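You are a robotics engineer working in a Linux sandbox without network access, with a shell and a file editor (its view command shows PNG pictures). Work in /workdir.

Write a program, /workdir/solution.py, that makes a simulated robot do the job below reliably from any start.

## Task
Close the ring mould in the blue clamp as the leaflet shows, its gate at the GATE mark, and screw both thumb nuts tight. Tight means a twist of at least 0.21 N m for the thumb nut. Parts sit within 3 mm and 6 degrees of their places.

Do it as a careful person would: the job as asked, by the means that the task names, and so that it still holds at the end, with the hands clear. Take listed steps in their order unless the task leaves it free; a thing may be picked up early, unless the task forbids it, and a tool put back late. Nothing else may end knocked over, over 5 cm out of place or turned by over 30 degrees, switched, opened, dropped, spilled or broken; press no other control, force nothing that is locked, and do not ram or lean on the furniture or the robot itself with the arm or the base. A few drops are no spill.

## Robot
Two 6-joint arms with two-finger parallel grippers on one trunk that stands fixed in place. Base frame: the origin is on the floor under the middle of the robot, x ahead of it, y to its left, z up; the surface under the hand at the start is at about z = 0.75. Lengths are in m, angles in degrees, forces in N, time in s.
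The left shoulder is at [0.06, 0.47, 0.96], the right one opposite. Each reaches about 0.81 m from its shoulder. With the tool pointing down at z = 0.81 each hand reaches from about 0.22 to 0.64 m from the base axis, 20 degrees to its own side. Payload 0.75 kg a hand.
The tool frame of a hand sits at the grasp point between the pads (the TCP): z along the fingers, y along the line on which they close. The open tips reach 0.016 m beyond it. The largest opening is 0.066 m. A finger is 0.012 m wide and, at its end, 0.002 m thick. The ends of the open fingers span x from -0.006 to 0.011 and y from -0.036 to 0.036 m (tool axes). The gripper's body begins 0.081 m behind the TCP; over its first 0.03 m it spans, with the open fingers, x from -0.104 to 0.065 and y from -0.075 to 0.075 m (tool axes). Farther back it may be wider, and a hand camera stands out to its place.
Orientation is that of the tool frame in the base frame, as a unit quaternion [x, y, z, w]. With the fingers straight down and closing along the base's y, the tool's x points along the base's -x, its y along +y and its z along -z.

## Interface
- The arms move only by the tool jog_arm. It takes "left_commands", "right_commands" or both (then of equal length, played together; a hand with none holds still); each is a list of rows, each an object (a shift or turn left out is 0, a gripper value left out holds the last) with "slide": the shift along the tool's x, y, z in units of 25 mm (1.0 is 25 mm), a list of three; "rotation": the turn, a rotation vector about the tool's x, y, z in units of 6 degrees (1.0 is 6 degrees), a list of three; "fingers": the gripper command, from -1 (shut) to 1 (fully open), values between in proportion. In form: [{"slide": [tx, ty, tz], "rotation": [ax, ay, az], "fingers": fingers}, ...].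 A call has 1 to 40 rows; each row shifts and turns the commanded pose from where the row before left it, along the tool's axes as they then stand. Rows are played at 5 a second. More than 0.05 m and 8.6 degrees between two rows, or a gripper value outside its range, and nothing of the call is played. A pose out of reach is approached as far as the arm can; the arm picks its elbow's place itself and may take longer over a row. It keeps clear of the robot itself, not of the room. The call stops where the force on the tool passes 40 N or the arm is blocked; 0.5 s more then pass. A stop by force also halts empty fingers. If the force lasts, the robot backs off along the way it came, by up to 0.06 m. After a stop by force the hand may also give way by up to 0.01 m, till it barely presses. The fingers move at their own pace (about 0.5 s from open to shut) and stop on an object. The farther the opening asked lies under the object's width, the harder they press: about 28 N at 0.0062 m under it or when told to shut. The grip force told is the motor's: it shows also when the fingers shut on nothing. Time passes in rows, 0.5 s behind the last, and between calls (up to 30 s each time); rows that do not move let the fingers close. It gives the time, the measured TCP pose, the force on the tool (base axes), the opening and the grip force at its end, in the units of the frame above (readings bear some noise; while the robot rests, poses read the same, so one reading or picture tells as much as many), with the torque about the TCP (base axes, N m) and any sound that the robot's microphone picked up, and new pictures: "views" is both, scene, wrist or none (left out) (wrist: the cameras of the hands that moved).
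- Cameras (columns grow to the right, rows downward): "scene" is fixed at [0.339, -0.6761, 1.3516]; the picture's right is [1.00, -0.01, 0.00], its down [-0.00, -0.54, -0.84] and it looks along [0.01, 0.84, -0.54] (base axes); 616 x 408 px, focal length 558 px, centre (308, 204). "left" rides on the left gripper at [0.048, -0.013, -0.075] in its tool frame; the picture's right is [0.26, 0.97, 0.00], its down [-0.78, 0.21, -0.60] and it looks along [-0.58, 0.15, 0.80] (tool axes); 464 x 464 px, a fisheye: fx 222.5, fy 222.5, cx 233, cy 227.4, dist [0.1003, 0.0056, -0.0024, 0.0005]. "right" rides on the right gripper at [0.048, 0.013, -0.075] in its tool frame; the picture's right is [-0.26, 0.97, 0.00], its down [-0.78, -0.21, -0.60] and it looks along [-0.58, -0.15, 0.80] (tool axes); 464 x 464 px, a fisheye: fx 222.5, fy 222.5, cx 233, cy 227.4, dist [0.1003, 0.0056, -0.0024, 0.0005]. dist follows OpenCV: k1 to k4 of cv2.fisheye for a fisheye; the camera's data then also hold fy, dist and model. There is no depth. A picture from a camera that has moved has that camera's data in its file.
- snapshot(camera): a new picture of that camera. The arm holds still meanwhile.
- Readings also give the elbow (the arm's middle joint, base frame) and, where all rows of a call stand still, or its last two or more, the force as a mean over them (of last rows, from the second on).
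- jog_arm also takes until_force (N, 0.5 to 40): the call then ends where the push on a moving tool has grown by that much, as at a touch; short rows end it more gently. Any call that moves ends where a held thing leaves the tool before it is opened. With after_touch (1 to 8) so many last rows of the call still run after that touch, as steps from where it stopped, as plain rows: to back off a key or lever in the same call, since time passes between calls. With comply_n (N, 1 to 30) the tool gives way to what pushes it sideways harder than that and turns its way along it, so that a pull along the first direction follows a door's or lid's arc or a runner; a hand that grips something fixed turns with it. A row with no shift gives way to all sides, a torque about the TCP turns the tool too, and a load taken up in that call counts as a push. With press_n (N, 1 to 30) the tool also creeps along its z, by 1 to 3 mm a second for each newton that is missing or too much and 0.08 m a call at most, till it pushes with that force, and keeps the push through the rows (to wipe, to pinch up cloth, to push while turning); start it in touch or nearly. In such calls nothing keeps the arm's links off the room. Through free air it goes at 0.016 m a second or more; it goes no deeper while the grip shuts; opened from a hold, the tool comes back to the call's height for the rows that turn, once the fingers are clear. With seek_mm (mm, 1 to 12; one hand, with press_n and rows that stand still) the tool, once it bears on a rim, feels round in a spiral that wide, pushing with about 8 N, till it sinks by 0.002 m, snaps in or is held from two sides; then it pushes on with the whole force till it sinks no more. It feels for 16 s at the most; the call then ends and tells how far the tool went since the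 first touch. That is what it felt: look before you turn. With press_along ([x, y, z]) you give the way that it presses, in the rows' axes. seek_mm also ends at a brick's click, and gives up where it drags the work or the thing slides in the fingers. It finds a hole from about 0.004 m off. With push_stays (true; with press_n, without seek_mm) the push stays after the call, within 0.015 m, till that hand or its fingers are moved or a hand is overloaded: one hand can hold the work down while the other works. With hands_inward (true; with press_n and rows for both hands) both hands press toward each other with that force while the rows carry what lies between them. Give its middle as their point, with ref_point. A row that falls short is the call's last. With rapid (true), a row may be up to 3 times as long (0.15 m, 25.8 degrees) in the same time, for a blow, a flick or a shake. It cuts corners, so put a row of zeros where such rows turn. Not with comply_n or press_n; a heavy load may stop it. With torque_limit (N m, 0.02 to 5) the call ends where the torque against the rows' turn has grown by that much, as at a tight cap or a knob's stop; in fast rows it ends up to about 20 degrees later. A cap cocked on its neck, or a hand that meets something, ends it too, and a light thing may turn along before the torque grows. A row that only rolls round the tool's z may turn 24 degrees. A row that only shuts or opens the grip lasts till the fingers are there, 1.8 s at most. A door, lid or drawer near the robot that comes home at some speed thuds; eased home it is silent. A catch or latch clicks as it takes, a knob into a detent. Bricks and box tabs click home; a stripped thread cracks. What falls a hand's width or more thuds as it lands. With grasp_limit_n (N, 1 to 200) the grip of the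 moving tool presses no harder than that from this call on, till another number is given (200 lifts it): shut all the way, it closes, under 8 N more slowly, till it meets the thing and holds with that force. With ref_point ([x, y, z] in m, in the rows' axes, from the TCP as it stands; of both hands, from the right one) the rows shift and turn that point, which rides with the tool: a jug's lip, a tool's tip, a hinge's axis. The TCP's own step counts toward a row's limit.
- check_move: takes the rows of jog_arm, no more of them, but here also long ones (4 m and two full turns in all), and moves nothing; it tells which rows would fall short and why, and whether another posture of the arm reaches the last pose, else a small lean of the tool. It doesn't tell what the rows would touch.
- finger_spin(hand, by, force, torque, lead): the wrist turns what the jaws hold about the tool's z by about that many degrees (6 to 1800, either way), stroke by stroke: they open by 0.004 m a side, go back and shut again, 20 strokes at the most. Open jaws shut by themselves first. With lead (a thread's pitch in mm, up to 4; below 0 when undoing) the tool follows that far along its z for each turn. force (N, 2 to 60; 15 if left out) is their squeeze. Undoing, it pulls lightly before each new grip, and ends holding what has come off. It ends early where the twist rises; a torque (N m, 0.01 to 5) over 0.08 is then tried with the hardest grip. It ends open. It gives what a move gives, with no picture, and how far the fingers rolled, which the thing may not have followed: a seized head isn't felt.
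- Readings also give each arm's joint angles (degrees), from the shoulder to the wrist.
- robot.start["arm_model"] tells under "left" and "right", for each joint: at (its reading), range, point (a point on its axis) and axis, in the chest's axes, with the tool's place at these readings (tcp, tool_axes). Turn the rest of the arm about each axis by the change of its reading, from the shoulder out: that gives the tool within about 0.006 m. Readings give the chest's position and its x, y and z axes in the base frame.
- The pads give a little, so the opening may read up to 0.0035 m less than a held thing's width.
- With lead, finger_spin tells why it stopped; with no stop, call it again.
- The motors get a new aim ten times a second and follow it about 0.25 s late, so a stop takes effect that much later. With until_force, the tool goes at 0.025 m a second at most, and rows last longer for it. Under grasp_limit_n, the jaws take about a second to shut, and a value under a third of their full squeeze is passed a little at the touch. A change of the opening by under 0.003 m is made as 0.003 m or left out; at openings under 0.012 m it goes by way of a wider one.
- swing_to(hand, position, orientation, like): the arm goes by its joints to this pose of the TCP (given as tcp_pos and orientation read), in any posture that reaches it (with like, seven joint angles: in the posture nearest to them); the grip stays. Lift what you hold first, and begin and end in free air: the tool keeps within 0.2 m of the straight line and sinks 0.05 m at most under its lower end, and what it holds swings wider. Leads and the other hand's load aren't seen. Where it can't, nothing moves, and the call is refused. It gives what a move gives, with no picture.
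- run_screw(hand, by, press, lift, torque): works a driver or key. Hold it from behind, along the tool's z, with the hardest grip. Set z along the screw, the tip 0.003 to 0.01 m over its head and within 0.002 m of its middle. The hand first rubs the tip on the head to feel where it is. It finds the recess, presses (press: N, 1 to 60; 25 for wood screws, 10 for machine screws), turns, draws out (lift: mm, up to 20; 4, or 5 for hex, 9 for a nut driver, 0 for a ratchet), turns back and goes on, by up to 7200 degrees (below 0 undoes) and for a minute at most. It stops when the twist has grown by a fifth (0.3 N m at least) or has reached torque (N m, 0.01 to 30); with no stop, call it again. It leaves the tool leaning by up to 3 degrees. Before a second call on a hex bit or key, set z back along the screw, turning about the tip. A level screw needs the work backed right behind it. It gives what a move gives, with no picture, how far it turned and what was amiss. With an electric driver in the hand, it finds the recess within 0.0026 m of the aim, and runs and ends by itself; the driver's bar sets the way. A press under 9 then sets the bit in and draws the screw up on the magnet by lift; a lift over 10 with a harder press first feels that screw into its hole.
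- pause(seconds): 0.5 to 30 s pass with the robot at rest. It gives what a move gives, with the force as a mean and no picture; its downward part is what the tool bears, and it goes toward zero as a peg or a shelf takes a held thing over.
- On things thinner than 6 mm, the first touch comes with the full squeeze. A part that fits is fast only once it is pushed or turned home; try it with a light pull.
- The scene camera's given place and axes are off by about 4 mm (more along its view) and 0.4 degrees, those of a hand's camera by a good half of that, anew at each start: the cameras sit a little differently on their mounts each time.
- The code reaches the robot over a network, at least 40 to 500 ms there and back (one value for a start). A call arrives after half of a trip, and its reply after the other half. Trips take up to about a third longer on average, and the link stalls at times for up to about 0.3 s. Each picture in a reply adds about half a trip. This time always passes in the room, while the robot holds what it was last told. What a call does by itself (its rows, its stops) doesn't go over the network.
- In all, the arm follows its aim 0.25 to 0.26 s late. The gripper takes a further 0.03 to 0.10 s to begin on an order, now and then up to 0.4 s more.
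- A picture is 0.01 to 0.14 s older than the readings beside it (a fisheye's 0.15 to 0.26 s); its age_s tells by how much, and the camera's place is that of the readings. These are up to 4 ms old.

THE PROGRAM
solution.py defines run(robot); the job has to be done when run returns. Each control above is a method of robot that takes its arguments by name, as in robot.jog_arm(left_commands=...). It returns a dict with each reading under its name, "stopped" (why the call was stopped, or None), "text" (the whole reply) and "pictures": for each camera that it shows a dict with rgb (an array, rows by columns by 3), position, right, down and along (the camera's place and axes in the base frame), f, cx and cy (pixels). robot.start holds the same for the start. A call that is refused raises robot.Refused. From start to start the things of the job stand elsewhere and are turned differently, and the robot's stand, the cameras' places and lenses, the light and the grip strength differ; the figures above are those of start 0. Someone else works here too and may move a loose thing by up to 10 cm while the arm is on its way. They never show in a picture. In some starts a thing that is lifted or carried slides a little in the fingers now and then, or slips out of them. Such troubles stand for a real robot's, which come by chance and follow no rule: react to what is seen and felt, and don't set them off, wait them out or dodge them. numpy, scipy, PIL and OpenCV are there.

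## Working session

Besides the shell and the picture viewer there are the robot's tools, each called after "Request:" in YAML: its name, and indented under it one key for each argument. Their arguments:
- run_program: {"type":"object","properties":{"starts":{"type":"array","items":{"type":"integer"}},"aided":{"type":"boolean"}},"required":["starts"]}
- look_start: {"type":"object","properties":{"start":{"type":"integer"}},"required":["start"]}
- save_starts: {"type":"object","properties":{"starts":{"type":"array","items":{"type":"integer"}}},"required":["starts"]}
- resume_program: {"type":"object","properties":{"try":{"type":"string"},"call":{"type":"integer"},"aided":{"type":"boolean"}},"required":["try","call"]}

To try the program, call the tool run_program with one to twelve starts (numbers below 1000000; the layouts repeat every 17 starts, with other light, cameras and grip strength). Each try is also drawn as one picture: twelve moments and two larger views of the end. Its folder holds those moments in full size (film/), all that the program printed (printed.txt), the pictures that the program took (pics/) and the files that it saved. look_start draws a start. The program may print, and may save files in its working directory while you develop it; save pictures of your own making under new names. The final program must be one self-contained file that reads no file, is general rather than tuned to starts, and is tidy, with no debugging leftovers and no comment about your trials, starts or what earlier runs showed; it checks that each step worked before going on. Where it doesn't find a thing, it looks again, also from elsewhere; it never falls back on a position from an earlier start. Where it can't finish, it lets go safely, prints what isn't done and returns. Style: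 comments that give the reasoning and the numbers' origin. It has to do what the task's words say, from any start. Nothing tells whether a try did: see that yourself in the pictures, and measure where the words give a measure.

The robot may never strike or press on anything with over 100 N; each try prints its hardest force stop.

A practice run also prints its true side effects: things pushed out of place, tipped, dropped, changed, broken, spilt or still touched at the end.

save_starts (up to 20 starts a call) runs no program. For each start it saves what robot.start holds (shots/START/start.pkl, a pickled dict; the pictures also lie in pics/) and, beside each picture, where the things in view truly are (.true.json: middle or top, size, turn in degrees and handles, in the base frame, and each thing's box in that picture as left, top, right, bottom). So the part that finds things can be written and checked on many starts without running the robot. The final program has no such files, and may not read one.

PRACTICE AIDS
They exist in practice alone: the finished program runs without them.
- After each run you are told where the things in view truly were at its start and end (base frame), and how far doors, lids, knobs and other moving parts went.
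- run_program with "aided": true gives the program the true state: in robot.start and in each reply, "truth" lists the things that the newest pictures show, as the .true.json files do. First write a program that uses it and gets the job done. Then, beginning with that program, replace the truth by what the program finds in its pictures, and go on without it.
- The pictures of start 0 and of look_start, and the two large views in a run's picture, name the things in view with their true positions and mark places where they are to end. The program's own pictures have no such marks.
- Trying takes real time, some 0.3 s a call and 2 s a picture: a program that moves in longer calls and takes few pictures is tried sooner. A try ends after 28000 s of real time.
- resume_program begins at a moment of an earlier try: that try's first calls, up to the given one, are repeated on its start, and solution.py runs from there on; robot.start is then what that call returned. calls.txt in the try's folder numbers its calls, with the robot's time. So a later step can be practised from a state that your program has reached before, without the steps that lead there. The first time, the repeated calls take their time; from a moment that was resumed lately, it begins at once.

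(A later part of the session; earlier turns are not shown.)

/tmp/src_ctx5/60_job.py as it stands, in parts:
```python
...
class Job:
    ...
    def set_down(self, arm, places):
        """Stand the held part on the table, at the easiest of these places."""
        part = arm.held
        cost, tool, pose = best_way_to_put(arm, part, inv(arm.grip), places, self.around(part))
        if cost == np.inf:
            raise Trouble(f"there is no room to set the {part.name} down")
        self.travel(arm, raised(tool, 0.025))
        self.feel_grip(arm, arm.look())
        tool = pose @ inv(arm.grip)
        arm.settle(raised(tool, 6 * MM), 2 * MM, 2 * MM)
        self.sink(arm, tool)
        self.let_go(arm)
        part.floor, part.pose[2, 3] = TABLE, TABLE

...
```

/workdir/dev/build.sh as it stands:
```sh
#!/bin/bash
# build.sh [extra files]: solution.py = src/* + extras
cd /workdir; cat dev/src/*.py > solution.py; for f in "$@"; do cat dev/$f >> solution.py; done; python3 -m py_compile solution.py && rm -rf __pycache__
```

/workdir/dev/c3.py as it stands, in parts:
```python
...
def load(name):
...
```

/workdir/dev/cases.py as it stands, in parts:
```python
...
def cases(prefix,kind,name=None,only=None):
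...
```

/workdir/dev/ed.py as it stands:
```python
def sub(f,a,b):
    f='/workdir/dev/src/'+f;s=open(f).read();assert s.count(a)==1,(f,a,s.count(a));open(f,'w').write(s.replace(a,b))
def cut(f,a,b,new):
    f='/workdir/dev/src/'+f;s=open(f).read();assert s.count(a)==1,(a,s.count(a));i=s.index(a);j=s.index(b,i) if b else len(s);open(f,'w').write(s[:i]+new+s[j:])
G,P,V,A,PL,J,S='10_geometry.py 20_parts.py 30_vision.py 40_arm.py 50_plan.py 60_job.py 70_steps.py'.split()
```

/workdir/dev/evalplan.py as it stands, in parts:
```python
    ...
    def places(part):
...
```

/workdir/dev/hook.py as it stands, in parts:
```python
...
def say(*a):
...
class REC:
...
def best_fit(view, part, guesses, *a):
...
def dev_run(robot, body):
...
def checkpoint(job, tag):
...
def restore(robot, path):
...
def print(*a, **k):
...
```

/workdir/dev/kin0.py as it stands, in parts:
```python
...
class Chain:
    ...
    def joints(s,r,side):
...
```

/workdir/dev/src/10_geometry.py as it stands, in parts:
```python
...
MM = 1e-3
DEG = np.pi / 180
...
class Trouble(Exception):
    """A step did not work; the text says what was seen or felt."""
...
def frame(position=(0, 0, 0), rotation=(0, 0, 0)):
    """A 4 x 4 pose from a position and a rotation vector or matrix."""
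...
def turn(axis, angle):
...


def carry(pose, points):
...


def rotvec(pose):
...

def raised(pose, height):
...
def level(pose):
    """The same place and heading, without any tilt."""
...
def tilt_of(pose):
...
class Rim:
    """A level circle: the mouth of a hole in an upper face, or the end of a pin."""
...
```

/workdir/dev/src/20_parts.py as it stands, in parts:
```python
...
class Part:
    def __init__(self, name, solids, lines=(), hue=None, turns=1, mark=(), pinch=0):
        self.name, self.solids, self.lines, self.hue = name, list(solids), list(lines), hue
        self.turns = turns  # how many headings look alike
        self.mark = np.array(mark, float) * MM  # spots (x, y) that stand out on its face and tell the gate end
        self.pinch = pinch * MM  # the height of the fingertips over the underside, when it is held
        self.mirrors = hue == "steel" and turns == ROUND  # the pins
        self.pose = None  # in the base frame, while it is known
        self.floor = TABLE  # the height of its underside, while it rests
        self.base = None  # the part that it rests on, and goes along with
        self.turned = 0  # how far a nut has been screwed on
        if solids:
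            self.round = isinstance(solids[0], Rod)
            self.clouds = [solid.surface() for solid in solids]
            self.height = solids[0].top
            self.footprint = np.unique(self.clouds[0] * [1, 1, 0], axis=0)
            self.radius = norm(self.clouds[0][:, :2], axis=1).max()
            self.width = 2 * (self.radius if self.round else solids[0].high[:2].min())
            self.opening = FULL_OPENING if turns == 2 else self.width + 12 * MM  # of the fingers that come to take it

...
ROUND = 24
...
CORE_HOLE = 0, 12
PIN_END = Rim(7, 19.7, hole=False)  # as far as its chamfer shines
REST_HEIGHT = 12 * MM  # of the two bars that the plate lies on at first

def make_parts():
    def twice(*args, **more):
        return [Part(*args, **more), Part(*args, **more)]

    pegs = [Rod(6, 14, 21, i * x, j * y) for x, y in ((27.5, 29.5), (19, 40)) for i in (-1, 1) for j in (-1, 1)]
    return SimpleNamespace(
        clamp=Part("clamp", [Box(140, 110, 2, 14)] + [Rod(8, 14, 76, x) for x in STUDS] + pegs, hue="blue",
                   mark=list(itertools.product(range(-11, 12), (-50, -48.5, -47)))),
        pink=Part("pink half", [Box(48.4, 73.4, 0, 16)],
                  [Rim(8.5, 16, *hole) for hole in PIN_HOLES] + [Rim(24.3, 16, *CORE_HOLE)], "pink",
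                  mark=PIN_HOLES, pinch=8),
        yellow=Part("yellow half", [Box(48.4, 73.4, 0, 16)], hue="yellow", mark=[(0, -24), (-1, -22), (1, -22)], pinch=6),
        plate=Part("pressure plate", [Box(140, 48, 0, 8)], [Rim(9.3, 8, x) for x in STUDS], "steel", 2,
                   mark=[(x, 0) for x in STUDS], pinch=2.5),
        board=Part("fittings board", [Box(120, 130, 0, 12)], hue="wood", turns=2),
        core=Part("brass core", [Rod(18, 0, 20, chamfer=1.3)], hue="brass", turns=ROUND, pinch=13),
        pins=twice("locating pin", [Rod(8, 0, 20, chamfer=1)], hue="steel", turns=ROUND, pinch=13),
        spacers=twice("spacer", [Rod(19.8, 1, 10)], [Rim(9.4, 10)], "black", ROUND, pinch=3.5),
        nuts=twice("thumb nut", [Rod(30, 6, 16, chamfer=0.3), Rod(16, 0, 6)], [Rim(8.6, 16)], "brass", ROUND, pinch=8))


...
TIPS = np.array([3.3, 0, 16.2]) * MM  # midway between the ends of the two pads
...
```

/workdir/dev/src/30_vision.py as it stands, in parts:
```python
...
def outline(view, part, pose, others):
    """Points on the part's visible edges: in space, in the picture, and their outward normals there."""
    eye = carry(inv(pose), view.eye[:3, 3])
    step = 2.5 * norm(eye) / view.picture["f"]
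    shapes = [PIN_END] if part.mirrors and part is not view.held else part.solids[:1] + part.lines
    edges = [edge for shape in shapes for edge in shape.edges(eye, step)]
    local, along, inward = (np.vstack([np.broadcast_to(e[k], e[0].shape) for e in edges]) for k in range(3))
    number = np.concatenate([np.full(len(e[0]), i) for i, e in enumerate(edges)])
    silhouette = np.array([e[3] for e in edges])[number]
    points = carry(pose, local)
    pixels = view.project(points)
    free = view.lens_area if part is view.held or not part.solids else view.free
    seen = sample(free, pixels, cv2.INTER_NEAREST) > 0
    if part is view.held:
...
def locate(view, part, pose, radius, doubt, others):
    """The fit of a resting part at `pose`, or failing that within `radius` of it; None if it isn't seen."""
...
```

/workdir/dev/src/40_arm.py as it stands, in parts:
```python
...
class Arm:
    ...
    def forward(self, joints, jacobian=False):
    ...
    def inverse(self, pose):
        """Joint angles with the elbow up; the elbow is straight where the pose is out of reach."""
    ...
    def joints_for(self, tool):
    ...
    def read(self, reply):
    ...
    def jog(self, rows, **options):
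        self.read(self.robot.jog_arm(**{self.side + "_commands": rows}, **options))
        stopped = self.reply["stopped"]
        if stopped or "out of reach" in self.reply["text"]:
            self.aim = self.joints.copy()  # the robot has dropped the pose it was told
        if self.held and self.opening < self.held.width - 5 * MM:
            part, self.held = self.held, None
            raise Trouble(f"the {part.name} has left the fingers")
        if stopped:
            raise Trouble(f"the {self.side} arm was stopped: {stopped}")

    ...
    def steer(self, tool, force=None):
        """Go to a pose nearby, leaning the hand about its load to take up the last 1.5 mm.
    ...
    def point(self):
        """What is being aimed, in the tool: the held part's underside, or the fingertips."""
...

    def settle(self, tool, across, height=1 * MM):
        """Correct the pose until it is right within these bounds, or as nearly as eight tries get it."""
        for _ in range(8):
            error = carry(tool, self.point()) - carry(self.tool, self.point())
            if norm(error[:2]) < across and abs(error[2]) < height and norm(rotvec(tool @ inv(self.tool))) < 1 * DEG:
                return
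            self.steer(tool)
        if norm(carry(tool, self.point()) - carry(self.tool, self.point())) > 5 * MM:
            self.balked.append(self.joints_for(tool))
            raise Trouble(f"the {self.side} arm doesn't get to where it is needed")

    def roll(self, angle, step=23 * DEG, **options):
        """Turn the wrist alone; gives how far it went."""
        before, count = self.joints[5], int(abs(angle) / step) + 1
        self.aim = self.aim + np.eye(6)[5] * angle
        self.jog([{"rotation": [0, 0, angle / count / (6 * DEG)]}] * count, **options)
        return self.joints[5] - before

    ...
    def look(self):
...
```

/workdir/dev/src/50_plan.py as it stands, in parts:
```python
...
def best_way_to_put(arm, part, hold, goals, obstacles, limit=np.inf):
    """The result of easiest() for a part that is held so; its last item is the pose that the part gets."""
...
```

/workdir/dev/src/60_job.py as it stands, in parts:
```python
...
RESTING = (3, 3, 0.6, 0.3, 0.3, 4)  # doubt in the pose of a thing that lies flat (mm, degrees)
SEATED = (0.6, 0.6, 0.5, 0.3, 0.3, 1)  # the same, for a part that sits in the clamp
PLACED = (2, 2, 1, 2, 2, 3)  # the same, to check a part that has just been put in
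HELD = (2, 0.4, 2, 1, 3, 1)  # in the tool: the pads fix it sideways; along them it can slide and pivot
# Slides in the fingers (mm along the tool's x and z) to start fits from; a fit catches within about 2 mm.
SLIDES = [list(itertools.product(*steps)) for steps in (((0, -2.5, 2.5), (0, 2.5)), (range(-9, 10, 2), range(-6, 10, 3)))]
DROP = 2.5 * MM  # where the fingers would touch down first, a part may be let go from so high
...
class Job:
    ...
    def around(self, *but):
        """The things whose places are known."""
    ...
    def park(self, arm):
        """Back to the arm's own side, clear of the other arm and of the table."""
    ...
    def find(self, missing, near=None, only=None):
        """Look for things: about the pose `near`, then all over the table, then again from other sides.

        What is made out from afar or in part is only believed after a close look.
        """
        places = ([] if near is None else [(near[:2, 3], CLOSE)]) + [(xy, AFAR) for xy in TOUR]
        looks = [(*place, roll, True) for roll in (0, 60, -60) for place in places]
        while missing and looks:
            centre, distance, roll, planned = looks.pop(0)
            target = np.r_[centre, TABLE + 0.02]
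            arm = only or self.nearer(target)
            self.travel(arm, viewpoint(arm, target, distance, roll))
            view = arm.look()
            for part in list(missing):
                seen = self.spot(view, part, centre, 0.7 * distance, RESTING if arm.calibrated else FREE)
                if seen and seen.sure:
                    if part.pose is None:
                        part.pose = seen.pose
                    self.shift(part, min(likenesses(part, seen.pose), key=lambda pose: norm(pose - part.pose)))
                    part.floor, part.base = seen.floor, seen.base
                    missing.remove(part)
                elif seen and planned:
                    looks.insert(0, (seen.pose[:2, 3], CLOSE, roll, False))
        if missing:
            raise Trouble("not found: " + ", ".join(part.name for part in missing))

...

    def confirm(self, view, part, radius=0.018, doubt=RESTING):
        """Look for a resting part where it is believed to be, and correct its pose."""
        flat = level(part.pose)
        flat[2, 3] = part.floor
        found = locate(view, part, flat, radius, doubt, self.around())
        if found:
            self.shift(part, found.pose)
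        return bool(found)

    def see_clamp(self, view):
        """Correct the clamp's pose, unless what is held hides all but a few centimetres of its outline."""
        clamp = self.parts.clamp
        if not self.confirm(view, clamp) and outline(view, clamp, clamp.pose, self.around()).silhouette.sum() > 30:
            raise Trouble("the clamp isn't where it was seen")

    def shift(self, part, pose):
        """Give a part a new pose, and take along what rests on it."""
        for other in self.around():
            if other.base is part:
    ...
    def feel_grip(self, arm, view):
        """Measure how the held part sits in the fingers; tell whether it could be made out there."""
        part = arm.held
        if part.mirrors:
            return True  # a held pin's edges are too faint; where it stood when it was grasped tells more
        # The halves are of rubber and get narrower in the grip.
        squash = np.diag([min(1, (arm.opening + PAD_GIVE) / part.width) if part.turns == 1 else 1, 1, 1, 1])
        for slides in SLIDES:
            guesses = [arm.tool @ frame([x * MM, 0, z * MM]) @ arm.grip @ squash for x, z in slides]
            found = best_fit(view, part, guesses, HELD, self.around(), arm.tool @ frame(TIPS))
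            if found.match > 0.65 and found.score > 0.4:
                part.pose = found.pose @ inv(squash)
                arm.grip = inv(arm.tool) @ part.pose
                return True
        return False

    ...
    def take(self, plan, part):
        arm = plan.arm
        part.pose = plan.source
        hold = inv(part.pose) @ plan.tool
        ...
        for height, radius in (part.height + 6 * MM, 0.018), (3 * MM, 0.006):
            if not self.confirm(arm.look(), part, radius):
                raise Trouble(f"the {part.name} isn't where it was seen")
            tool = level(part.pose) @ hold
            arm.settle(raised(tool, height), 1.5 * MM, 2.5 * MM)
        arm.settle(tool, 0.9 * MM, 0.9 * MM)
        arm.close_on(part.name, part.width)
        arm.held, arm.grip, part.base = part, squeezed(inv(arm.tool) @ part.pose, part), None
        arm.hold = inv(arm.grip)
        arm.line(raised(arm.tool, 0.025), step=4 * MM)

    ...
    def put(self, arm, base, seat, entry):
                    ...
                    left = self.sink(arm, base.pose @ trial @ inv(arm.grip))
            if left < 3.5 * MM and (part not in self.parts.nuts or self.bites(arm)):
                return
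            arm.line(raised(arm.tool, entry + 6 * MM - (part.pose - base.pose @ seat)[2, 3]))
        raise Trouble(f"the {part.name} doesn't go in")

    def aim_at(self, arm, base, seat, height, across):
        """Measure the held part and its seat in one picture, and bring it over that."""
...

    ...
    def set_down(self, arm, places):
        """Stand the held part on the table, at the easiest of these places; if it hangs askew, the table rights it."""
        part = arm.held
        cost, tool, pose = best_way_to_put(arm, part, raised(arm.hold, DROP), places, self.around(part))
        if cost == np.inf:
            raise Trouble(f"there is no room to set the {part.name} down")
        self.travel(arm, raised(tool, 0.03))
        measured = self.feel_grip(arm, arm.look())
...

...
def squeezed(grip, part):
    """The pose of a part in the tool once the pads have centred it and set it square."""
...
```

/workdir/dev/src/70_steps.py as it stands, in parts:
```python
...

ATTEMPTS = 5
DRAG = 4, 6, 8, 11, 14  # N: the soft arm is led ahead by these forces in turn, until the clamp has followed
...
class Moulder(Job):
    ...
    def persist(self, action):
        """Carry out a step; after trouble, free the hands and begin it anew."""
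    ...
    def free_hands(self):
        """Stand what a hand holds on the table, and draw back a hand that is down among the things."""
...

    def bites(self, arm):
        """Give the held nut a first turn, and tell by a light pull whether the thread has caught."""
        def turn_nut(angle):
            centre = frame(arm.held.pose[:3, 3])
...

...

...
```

```bash
cd /workdir/dev; cp -r src /workdir/dev/src_ctx7; cat > /tmp/e1.py <<'EOF'
import sys;sys.path.insert(0,'/workdir/dev')
from ed import *
# pin end: lit chamfer
sub(P,"PIN_END = Rim(7, 19.7, hole=False)  # as far as its chamfer shines\n","")
sub(V,'''    shapes = [PIN_END] if part.mirrors and part is not view.held else part.solids[:1] + part.lines
''','''    shapes = part.solids[:1] + part.lines
    if part.mirrors:  # only a pin's end stands out, with the near side of its chamfer shining
        shapes = [Rim(7, 19, *0.7 * eye[:2] / norm(eye[:2]), hole=False)]
''')
# settle: more tries with looser bounds
cut(A,"    def settle(","    def roll(",'''    def settle(self, tool, across, height=1 * MM):
        """Correct the pose until it is right within these bounds; after eight tries, three times as much will do."""
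        for slack in [1] * 8 + [3] * 4:
            error = (carry(tool, self.point()) - carry(self.tool, self.point())) / slack
            if norm(error[:2]) < across and abs(error[2]) < height and norm(rotvec(tool @ inv(self.tool))) < slack * DEG:
                return
            self.steer(tool)
        self.balked.append(self.joints_for(tool))
        raise Trouble(f"the {self.side} arm doesn't get to where it is needed")

''')
sub(S,"ATTEMPTS = 5","ATTEMPTS = 8")
EOF
python3 /tmp/e1.py; grep -h "settle" /workdir/runs/043*/dev.log | python3 -c "
import sys,re,numpy as np
E=[np.array(re.findall(r'-?\d+\.\d*',l.split('[')[2]),float) for l in sys.stdin if 'settle' in l and l.count('[')>1]
E=np.array([e for e in E if len(e)==3]);print(len(E),np.percentile(np.hypot(E[:,0],E[:,1]),[50,90,99,100]),np.percentile(abs(E[:,2]),[50,90,99,100]))"; grep -h "sink left" -B14 /workdir/runs/043_start3[5-8]/dev.log | grep -E "F \[|sink" | sed -E 's/.*err \[ *([-0-9.]+) +([-0-9.]+) +([-0-9.]+) .*F \[.* +(-?[0-9.]+)\] bias.*/\3/' | tr '\n' ' ' | sed -E 's/\[[0-9]+\] sink left ([-0-9.]+)/=> \1\n/g' | head -70
```

```text
1023 [0.66037868 1.14737945 1.4803869  2.44401309] [0.54   1.306  2.1878 3.77  ]
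1.33 -0.03 -0.58 -2.84 -2.92 => 0.46
 -0.63 -1.24 -1.48 -2.71 5.13 -1.47 -1.49 => -1.51
 1.3 -2.37 -2.49 => 6.39
 -1.08 0.1 -2.27 -2.6 => 6.60
 0.48 -0.93 -2.8 -2.61 => 6.27
 -0.62 -0.9 -1.96 -2.9 -2.72 => 6.45
 -1.2 -1.85 -2.12 -2.51 -2.48 => 6.31
 -2.37 4.62 -1.99 -2.91 1.33 -1.31 -0.89 => -2.11
 -1.2 -2.03 -0.24 0.82 -0.93 -2.93 -2.7 => 0.09
 0.7 -2.18 5.82 -2.33 -2.32 => 0.12
 -1.23 0.28 -0.38 -0.8 -1.81 -0.4 -0.53 -3.1 -2.63 => -0.27
 -1.21 -0.57 -0.38 -0.19 0.97 -1.43 -2.4 5.8 1.49 -1.39 -2.61 -2.06 -2.56 -2.57 => -0.48
 -0.66 0.43 -1.96 -0.98 -1.4 0.11 -1.34 0.2 -2.93 -2.97 => 7.11
 -3.12 -2.97 => 6.99
 -3.11 3.69 -2.23 -1.53 -1.31 -0.8 => -2.20
 0.51 0.91 -0.38 -0.52 -0.49 -2.86 -2.81 => -0.20
 3.36 3.8 3.3 1.97 -2.14 -1.34 -1.03 -0.63 => -2.37
 -0.06 0.21 -0.36 0.61 -1.05 -2.98 -2.87 => 0.23
 -1.7 -1.99 -2.69 1.15 -2.91 -2.99 => 1.00
 -1.25 -1.29 -1.47 0.2 -0.36 -0.28 -2.18 -2.89 -2.92 => 0.26
 2.96 -2.89 -3.08 => 1.38
 -0.4 -0.92 -0.64 -1.49 -0.57 -2.67 -2.75 => 0.27
 1.51 -0.82 0.11 -0.89 -1.49 -1.57 -1.27 => -1.73
 0.7 -2.38 -2.69 => 6.72
 1.08 -1.21 -2.91 -2.6 => 5.69
 0.61 -0.19 0.49 0.41 -1.38 -1.09 => -1.90
 -0.41 -2.54 -2.13 1.71 -0.61 -2.49 -2.63 => -0.13
 0.61 -1.9 -1.27 -1.77 -2.77 3.74 -2.59 -2.91 => -0.06
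 -0.28 0.92 1.2 0.42 0.71 -0.99 -1.21 -0.61 -0.01 -0.72 -0.91 -2.73 -2.53 => 0.27
 -0.82 -1.3 -0.71 2.7 0.39 1.21 -0.21 -0.12 -1.71 -2.16 -0.44 => -2.56
 -0.6 -3.2 -2.78 => 22.70
 0.31 -0.7 0.4 0.79 0.2 0.09 -2.92 -2.91 => 6.54
 -3.02 -2.81 => 6.34
 0.4 -1.74 -1.6 -1.72 -1.87 -0.67 => -2.34
 0.88 -1.69 -1.77 -0.42 -1.4 -0.72 -1.67 -1.23 -2.97 -3.02 => 0.38
 1.09 -0.97 -2.98 -2.79 => 0.93
 -1.84 0.57 -1.66 -1.67 -1.66 -1.02 0.51 -1.87 -2.88 -2.89 => 0.40
 -0.75 -0.59 -1.56 -2.99 -2.87 => 1.23
 1.11 -1.38 -2.47 2.16 -2.66 -2.61 => -0.36
 -0.51 0.04 -1.04 -1.18 0.55 -1.59 -1.11 => -1.87
 0.86 -1.16 -2.09 -2.81 2.85 0.25 => -3.25
 -1.03 -2.5 2.82 -1.94 -2.9 -2.72 => 1.68
 -1.19 -2.31 4.27 -0.83 -2.49 -2.22 -2.95 -2.82 => -0.00
 -0.32 2.24 -0.63 -1.03 -1.98 -2.88 -3.01 => 0.78
 -2.21 5.23 -2.51 5.81 -2.67 -1.68 -2.98 -2.98 => 14.50
 -2.99 -2.96 => 14.37
 -3.14 -2.94 => 14.27
 1.55 -2.92 1.03 -2.16 -3. -2.23 => -0.09
 0.67 -0.13 0.74 -1.82 -2.25 5.35 -0.03 0.34 => -2.79
 -0.89 -0.89 -1.76 -0.84 3.21 0.4 -1.66 -1.36 -1.43 -0.54 -2.49 -0.36 -0.78 => -2.18
 0.86 -0.6 -2.82 -3.04 => 1.14
 -0.9 -1.89 -1.72 -1.12 -2.24 3.52 -2.18 -3.79 -1.75 -3. -2.98 => 1.35
 -0.41 -2.24 1.09 -2.92 -2.98 => 1.67
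 -1.08 -0.81 0.19 0.09 -2. -2.98 -2.8 => 0.30
 -0. -0.5 -2.29 -2.29 => 5.64
 -0. -0.7 -2.59 -2.1 3.48 -1.09 -0.99 => -2.01
 2.07 1.48 0.98 -0.65 => -2.38
 -2.57 4.01 -2.51 -2.82 => 3.53
 -2.94 -2.74 => 3.23
 -2.5 4.38 -1.29 -1.29 -2.88 -1.69 -3.19 -2.79 => 0.38
 -0.71 -0.38 0.53 0.02 0.5 -1.62 -3.01 -3. => 0.25
 1.58 -0.01 1.29 0.99 0.59 -2.41 6.48 -0.09 -2.31 -2.43 => -0.57
 1.38 -0.62 -0.32 -1.72 0.78 -0.29 -1.49 -0.71 -1.29 -0.39 -2.47 1.13 => -4.11
 -1.51 -3.21 -2.91 => 23.60
 -0.72 -2.91 -2.91 => 23.34
 -1.9 -2.51 3.57 -2.51 3.17 -0.5 -2.71 -2.81 => 7.45
 -2.72 -2.62 => 7.35
 -3.02 -2.82 => 7.35
 -2.52 -2.22 => 7.35
 -2.9 -2.91 => 7.45
```

```bash
cd /workdir/dev; cat > /tmp/e2.py <<'EOF'
import sys;sys.path.insert(0,'/workdir/dev')
from ed import *
sub(P,"turns=ROUND, pinch=13),\n        pins","turns=ROUND, pinch=11.5),\n        pins")
sub(P,"        self.turned = 0  # how far a nut has been screwed on\n","        self.fell = False  # out of the fingers; it may then lean on something\n        self.turned = 0  # how far a nut has been screwed on\n")
sub(A,"""            part, self.held = self.held, None
""","""            part, self.held = self.held, None
            part.fell = True
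""")
sub(J,"""PLACED = (2,""","""STANDING = (3, 3, 0.1, 0.1, 0.1, 1)  # the same, for a pin in a thing that has just been measured
LEANING = (5, 5, 6, 10, 10, 4)  # the same, for a part that has fallen
PLACED = (2,""")
cut(J,"    def confirm(","    def see_clamp(",'''    def confirm(self, view, part, radius=0.018, doubt=RESTING):
        """Look for a resting part where it is believed to be, and correct its pose."""
        ground, floor = np.eye(4), part.floor
        if part.mirrors and part.base:  # a pin's end tells its height too roughly
            ground, floor, doubt = part.base.pose, floor - part.base.floor, STANDING
        flat = level(inv(ground) @ part.pose)
        flat[2, 3] = floor
        found = locate(view, part, ground @ flat, radius, doubt, self.around())
        if part.fell and not part.round:
            guesses = [part.pose] + [raised(flat, 6 * MM) @ turn(axis, 12 * DEG) for axis in (X, -X, Y / 2, -Y / 2)]
            leaning = best_fit(view, part, guesses, LEANING, self.around())
            if leaning.match > 0.8 and tilt_of(leaning.pose) > 3 * DEG and leaning.score > (found.score if found else 0.6):
                found = leaning
        if found:
            self.shift(part, found.pose)
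        return bool(found)

''')
sub(J,"""                    missing.remove(part)
""","""                    missing.remove(part)
                    if part.fell:
                        self.confirm(view, part)
""")
sub(J,"""            if not self.confirm(arm.look(), part, radius):
                raise Trouble(f"the {part.name} isn't where it was seen")
            tool = level(part.pose) @ hold
""","""            view = arm.look()
            if part.base:
                self.confirm(view, part.base)
            if not self.confirm(view, part, radius):
                raise Trouble(f"the {part.name} isn't where it was seen")
            tool = part.pose @ hold
""")
sub(J,"""        arm.held, arm.grip, part.base = part, squeezed(inv(arm.tool) @ part.pose, part), None
        arm.hold = inv(arm.grip)
""","""        arm.held, arm.grip = part, squeezed(inv(arm.tool) @ part.pose, part)
        arm.hold, part.base, part.fell = inv(arm.grip), None, False
""")
cut(J,"# Slides in the fingers","DROP =",'''# Where fits of a held part start from: slides along the tool's x and z (mm) and pivots about its y (degrees).
# A fit catches within about 2 mm and 8 degrees; the second lot is tried if the first shows nothing.
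SLIDES = ([(x, z, 0) for x in (0, -2.5, 2.5) for z in (0, 2.5)] + [(0, 0, pivot) for pivot in (-30, -15, 15, 30)],
          [(x, z, 0) for x in range(-9, 10, 2) for z in range(-6, 10, 3)])
''')
sub(J,"""            guesses = [arm.tool @ frame([x * MM, 0, z * MM]) @ arm.grip @ squash for x, z in slides]
""","""            guesses = [arm.tool @ frame(TIPS + [x * MM, 0, z * MM], Y * pivot * DEG) @ frame(-TIPS) @ arm.grip @ squash
                       for x, z, pivot in slides]
""")
sub(J,"""            if left < 3.5 * MM and (part not in self.parts.nuts or self.bites(arm)):
                return
""","""            if left < 3.5 * MM and self.went_in(arm):
                return
""")
sub(J,"""    def aim_at(self""",'''    def went_in(self, arm):
        """Whether the held part has gone down with the hand; one that is caught on an edge may pivot instead."""
        self.feel_grip(arm, arm.look())
        if tilt_of(arm.held.pose) > 10 * DEG:
            raise Trouble(f"the {arm.held.name} has pivoted in the fingers")
        return True

    def aim_at(self''')
sub(S,'''    def bites(self, arm):
        """Give the held nut a first turn, and tell by a light pull whether the thread has caught."""
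''','''    def went_in(self, arm):
        return self.bites(arm) if arm.held in self.parts.nuts else super().went_in(arm)

    def bites(self, arm):
        """Give the held nut a first turn, and tell by a light pull whether the thread has caught."""
''')
sub(J,'''        """Stand the held part on the table, at the easiest of these places; if it hangs askew, the table rights it."""
        part = arm.held
        cost, tool, pose = best_way_to_put(arm, part, raised(arm.hold, DROP), places, self.around(part))
        if cost == np.inf:
            raise Trouble(f"there is no room to set the {part.name} down")
''','''        """Stand the held part on the table, at the easiest of these places."""
        part = arm.held
        for hold in inv(arm.grip), arm.hold:  # if it hangs too askew for the arm to right it, the table will
            cost, tool, pose = best_way_to_put(arm, part, raised(hold, DROP), places, self.around(part))
            if cost < np.inf:
                break
        else:
            raise Trouble(f"there is no room to set the {part.name} down")
''')
EOF
python3 /tmp/e2.py; cat > d7.py <<'EOF'
from cases import *
for c in cases('043_start40','confirm','plate'):
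    if 280<c.n<345:
        for fell in False,True:
            p0=c.part.pose.copy();c.part.fell=fell;r=c.job.confirm(c.view,c.part);t=min(c.truth,key=lambda t:norm(t['centre']-c.part.pose[:3,3]))
            print(c.n,fell,r,(carry(c.part.pose,[0,0,.004])*1e3).round(1),f'tilt {tilt_of(c.part.pose)/DEG:.1f}',t['centre'],t['tilt']);c.part.pose=p0
import collections
bad=collections.Counter();n=collections.Counter()
for c in cases('043','feel_grip'):
    if c.part.mirrors: continue
    g0=c.arm.grip.copy();r=c.job.feel_grip(c.arm,c.view);t=min(c.truth,key=lambda t:norm(t['centre']-c.part.pose[:3,3])) if c.truth else None
    n[c.part.name]+=1
    if t and (not r or abs(tilt_of(c.part.pose)/DEG-t['tilt'])>5): print(c.run,c.n,c.part.name,r,f'tilt {tilt_of(c.part.pose)/DEG:.1f}',t['tilt'])
print(n)
EOF
time python3 d7.py
```

```text
305 False True [362.5 166.6 758.2] tilt 0.4 [0.366, 0.164, 0.761] 17
305 True True [361.5 167.8 762.5] tilt 17.2 [0.366, 0.164, 0.761] 17
307 False True [357.7 175.5 759.6] tilt 0.2 [0.366, 0.164, 0.761] 17
307 True True [361.7 167.7 762.5] tilt 17.7 [0.366, 0.164, 0.761] 17
331 False True [348.9 163.7 755.3] tilt 0.7 [0.354, 0.16, 0.754] 0
331 True True [348.9 163.7 755.3] tilt 0.7 [0.354, 0.16, 0.754] 0
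333 False True [349.1 163.9 755.6] tilt 0.7 [0.354, 0.16, 0.754] 0
333 True True [349.1 163.9 755.6] tilt 0.7 [0.354, 0.16, 0.754] 0
44 351 pressure plate False tilt 0.5 7
Counter({'yellow half': 90, 'thumb nut': 59, 'spacer': 49, 'pressure plate': 26, 'brass core': 24, 'pink half': 20})
real	2m7.103s
user	1m56.846s
sys	0m0.731s
```

```bash
cd /workdir/dev; cat > exp.py <<'EOF'
_run = run
def body(robot):
    job = restore(robot, f"/workdir/runs/{RESUME[0]}/ck_{RESUME[1]}.pkl") if RESUME else Moulder(robot)
    steps = list(job.steps())
    first = RESUME and PREP and PREP(job)
    for number, (name, action) in enumerate(steps):
        if RESUME and number <= RESUME[1] or number > LAST: continue
        say("=====", number, name, f"t={job.left.reply['t']:.0f}")
        if first:
            job.free_hands(); job.persist(lambda again: action(True)); first = False
        else:
            job.persist(action)
        checkpoint(job, number)
    job.free_hands(); job.park(job.left); job.park(job.right); print("done")
def run(robot):
    dev_run(robot, body)
def PREP(job):
    REC.n = REC.base = 274
    for arm in job.left, job.right: arm.aim = arm.joints.copy()
    p = job.parts.plate; p.pose = frame(job.left.tool[:3, 3]); p.fell = True
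    return True
RESUME = ("043_start40", 7)
LAST = 8
EOF
./build.sh hook.py exp.py
```

```text
(no output)
```

Request:
resume_program:
  try: "043_start40"
  call: 274
  aided: true

```text
start 40: the program ran to its end; ended at 722 s after 84 calls; force stops 0; side effects: none; picture: runs/044_start40/film.png
truly, at the start (base frame, m): mould clamp middle [0.439, 0.217, 0.788], turned 132.0 degrees; pink mould half middle [0.339, 0.385, 0.758], turned 176.0 degrees; brass core middle [0.308, -0.032, 0.772], turned -108.0 degrees; yellow mould half middle [0.517, 0.371, 0.758], turned 55.0 degrees; pressure plate middle [0.524, -0.06, 0.766], turned -96.0 degrees; locating pin middle [0.33, 0.045, 0.766], turned -108.0 degrees; spacer middle [0.367, 0.022, 0.767], turned -108.0 degrees; locating pin middle [0.317, 0.007, 0.766], turned -108.0 degrees; spacer middle [0.348, -0.035, 0.767], turned -108.0 degrees; thumb nut middle [0.409, 0.008, 0.77], turned -108.0 degrees; thumb nut middle [0.39, -0.049, 0.77], turned -108.0 degrees; fittings board middle [0.36, -0.007, 0.756], turned -108.0 degrees; plate rest middle [0.524, -0.06, 0.756], turned -96.0 degrees
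truly, at the end (base frame, m): mould clamp middle [0.439, 0.217, 0.788], turned 132.0 degrees; pink mould half middle [0.44, 0.217, 0.772], turned 132.0 degrees; yellow mould half middle [0.44, 0.217, 0.788], turned 132.0 degrees; pressure plate middle [0.44, 0.216, 0.8], turned -48.0 degrees; spacer middle [0.367, 0.022, 0.767], turned -109.0 degrees; spacer middle [0.348, -0.035, 0.767], turned -109.0 degrees; thumb nut middle [0.409, 0.008, 0.77], turned -109.0 degrees; thumb nut middle [0.39, -0.049, 0.77], turned -109.0 degrees; ring case middle [0.355, 0.535, 0.769], turned -94.0 degrees; ring case middle [0.44, 0.535, 0.769], turned -89.0 degrees; counterweight middle [0.525, -0.481, 0.767], turned -90.0 degrees; pad middle [0.44, 0.575, 0.753], turned -90.0 degrees; counterweight middle [0.525, -0.549, 0.767], turned -90.0 degrees; ring case middle [0.525, 0.535, 0.769], turned -86.0 degrees; weight board middle [0.555, -0.515, 0.765], turned -90.0 degrees; counterweight middle [0.595, -0.549, 0.767], turned -90.0 degrees
```

```bash
cd /workdir; python3 dev/sum.py 044; grep -E "take|fingers|fit pressure" runs/044_start40/dev.log | cut -c1-140 | tail -24
```

```text
## 044_start40
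8@274: N L9.6/19 s1.1 ok cpu 37.
[297]   fit pressure plate share 1.00 match 0.91 score 0.61 [-0.53  0.37 -0.46  0.   -0.04  0.62]
[300]   fit pressure plate share 0.97 match 0.85 score 0.74 [ 1.09 -0.1   2.52 -0.11 -0.08  1.22]
[300]   fit pressure plate share 0.82 match 0.73 score 0.60 [-0.13 -0.64  1.83 -0.14 -0.19  1.17]
[300]   fit pressure plate share 0.69 match 0.68 score 0.49 [ 0.17 -0.05  1.42 -0.11 -0.19  1.14]
[300]   fit pressure plate share 0.97 match 0.87 score 0.62 [-1.98 -0.21 -4.09  0.23 -0.02  1.15]
[300]   fit pressure plate share 0.86 match 0.78 score 0.45 [ 3.66 -1.43 -3.7   0.33  0.29  1.16]
[300]   fit pressure plate share 0.70 match 0.66 score 0.32 [-0.22 -1.19 -2.05  0.17  0.28  1.43]
[300]   fit pressure plate share 0.97 match 0.84 score 0.73 [-0.41  0.01  2.28  0.16  0.07  0.03]
[300]   fit pressure plate share 0.97 match 0.84 score 0.73 [-0.41  0.01  2.28  0.16  0.07  0.03]
[300]   fit pressure plate share 0.96 match 0.99 score 0.85 [ 0.33  1.75  5.37 20.48 -0.84  0.97]
[304] take pressure plate left cost 9.6 lean 19 [-52.18  49.58  80.46  15.76  58.02 -34.42]
[307] fingers 66.0 -> 65.9
[308]   fit pressure plate share 0.86 match 0.36 score 0.27 [-0.32 -0.57  1.23 -0.05 -0.04 -0.92]
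[308]   fit pressure plate share 0.84 match 0.43 score 0.28 [-0.25 -0.15  0.24 -0.03 -0.03  0.91]
[308]   fit pressure plate share 0.86 match 1.00 score 0.91 [-0.25 -0.78  1.15 -4.47  0.45 -1.27]
[311]   fit pressure plate share 0.92 match 0.38 score 0.26 [-1.49  0.15  2.96  0.03 -0.19  0.3 ]
[311]   fit pressure plate share 0.95 match 0.22 score 0.14 [-1.    0.3  -0.22  0.22  0.27  0.94]
[311]   fit pressure plate share 0.89 match 1.00 score 0.87 [-0.06 -0.16 -0.09 -0.16 -0.27  0.11]
[317] fingers 0.0 -> 47.7
[322]   fit pressure plate share 0.87 match 0.97 score 0.72 [-0.24  0.15  0.36 -3.66  4.92 -1.57]
[327]   fit pressure plate share 0.86 match 0.95 score 0.72 [-0.01 -0.01  0.06 -0.71 -0.04  0.02]
[349]   fit pressure plate share 0.85 match 0.99 score 0.89 [ 0.35  0.02 -0.13  1.04 -0.05  0.38]
[351] fingers 54.0 -> 53.6
[353]   fit pressure plate share 0.95 match 1.00 score 0.95 [-0.13 -0.38  0.48  0.53  0.79  0.57]
```

```bash
cd /workdir/dev; python3 - <<'EOF'
s=open('exp.py').read()
i=s.index('def PREP')
s=s[:i]+'''def catch_up(job, call):
    """bring the aims from the checkpoint to a later call; gives the newest look before it"""
    d = f"/workdir/runs/{RESUME[0]}/"; log = pickle.load(open(d + "rec.pkl", "rb"))[1]
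    for name, k, r in log[REC.n:call]:
        for arm in job.left, job.right:
            pose = arm.forward(arm.aim)
            for row in k.get(arm.side + "_commands", []):
                pose = pose @ frame(np.array(row.get("slide", [0, 0, 0])) * 0.025, np.array(row.get("rotation", [0, 0, 0])) * 6 * DEG)
            arm.aim = arm.inverse(pose)
            if arm.side + "_commands" in k and (r["stopped"] or "out of reach" in r["text"]):
                arm.read(r); arm.aim = arm.joints.copy()
    for arm in job.left, job.right: arm.read(log[call - 1][2])
    REC.n = REC.base = call
    return [l for l in pickle.load(open(d + "looks.pkl", "rb"))[1] if l[0] <= call][-1]
def PREP(job):
    l = catch_up(job, 351); arm = job.left
    arm.held, arm.grip, arm.hold = job.parts.core, l[7], inv(l[7]); arm.held.base = None; arm.read(arm.reply)
    try: job.went_in(arm)
    except Trouble as t: print("Trouble:", t)
    return True
RESUME = ("043_start39", 4)
LAST = 6
'''
open('exp.py','w').write(s)
EOF
./build.sh hook.py exp.py
```

```text
(no output)
```

Request:
resume_program:
  try: "043_start39"
  call: 351
  aided: true

```text
start 39: the program ran to its end; ended at 799 s after 113 calls; force stops 0; side effects: none; picture: runs/045_start39/film.png
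truly, at the start (base frame, m): mould clamp middle [0.45, 0.108, 0.788], turned -33.0 degrees; pink mould half middle [0.292, 0.288, 0.758], turned 82.0 degrees; brass core middle [0.27, -0.206, 0.772], turned -85.0 degrees; yellow mould half middle [0.422, 0.289, 0.758], turned 145.0 degrees; pressure plate middle [0.451, -0.138, 0.766], turned -88.0 degrees; locating pin middle [0.261, -0.126, 0.766], turned -85.0 degrees; spacer middle [0.303, -0.133, 0.767], turned -85.0 degrees; locating pin middle [0.264, -0.166, 0.766], turned -85.0 degrees; spacer middle [0.308, -0.193, 0.767], turned -85.0 degrees; thumb nut middle [0.348, -0.129, 0.77], turned -85.0 degrees; thumb nut middle [0.353, -0.189, 0.77], turned -85.0 degrees; fittings board middle [0.309, -0.163, 0.756], turned -85.0 degrees; plate rest middle [0.451, -0.138, 0.756], turned -88.0 degrees; counterweight middle [0.475, -0.581, 0.767], turned -90.0 degrees
truly, at the end (base frame, m): mould clamp middle [0.433, 0.13, 0.788], turned -36.0 degrees; pink mould half middle [0.433, 0.129, 0.772], turned -36.0 degrees; yellow mould half middle [0.434, 0.129, 0.788], turned -36.0 degrees; pressure plate middle [0.451, -0.138, 0.766], turned -88.0 degrees; spacer middle [0.303, -0.132, 0.767], turned -86.0 degrees; spacer middle [0.307, -0.192, 0.767], turned -86.0 degrees; thumb nut middle [0.347, -0.129, 0.77], turned -86.0 degrees; thumb nut middle [0.352, -0.188, 0.77], turned -86.0 degrees; ring case middle [0.305, 0.435, 0.769], turned -94.0 degrees; ring case middle [0.39, 0.435, 0.769], turned -89.0 degrees; ring case middle [0.305, 0.515, 0.769], turned -87.0 degrees; pad middle [0.39, 0.475, 0.753], turned -90.0 degrees; ring case middle [0.39, 0.515, 0.769], turned -85.0 degrees; ring case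 middle [0.475, 0.435, 0.769], turned -86.0 degrees; fittings board middle [0.307, -0.161, 0.756], turned -86.0 degrees; ring case middle [0.475, 0.515, 0.769], turned -93.0 degrees
```

```bash
cd /workdir; python3 dev/sum.py 045; grep -E "take|fingers|fit brass|PRINT" runs/045_start39/dev.log | cut -c1-140 | head -14
```

```text
## 045_start39
!352 the brass core has pivoted in the finger! 5@352: s-0.3 N L1.0/0 s-0.6 ok 6@422: L0.8/0 s-0.3 ok cpu 6.7
[352]   fit brass core share 0.79 match 0.89 score 0.80 [  5.29   0.23   1.91   0.09 -28.6    0.25]
[352] PRINT Trouble: the brass core has pivoted in the fingers
[356] fingers 34.4 -> 34.3
[366]   fit brass core share 0.82 match 0.90 score 0.78 [ 2.81 -0.25  1.03 -0.56 -8.02  0.07]
[376] fingers 24.0 -> 23.5
[381]   fit brass core share 1.00 match 0.83 score 0.51 [ 0.34  0.83  0.07 -0.35  0.18 -0.01]
[381]   fit brass core share 1.00 match 0.33 score 0.09 [ 1.5  -0.83  0.07  0.27  0.46 -0.  ]
[384]   fit brass core share 1.00 match 0.79 score 0.48 [-0.48 -0.32  0.02  0.21  0.35  0.  ]
[384]   fit brass core share 1.00 match 0.24 score 0.12 [-1.62  1.2  -0.17 -0.19 -0.6  -0.02]
[388]   fit brass core share 1.00 match 0.80 score 0.48 [-1.59  0.22 -0.15  0.48 -1.39  0.04]
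[388]   fit brass core share 1.00 match 0.26 score 0.13 [ 2.47 -1.08  0.35  0.32  0.63  0.01]
[391]   fit brass core share 1.00 match 0.88 score 0.58 [ 0.74 -0.1  -0.03 -0.01  0.   -0.  ]
[391] take brass core left cost 1.0 lean 0 [-67.77  56.19  65.1    1.93  57.74 -22.74]
[393] fingers 30.0 -> 29.5
```

```bash
cd /workdir/dev; sed -i 's/^RESUME = .*/RESUME = None/; s/^LAST = .*/LAST = 99/' exp.py; ./build.sh hook.py exp.py
```

```text
(no output)
```

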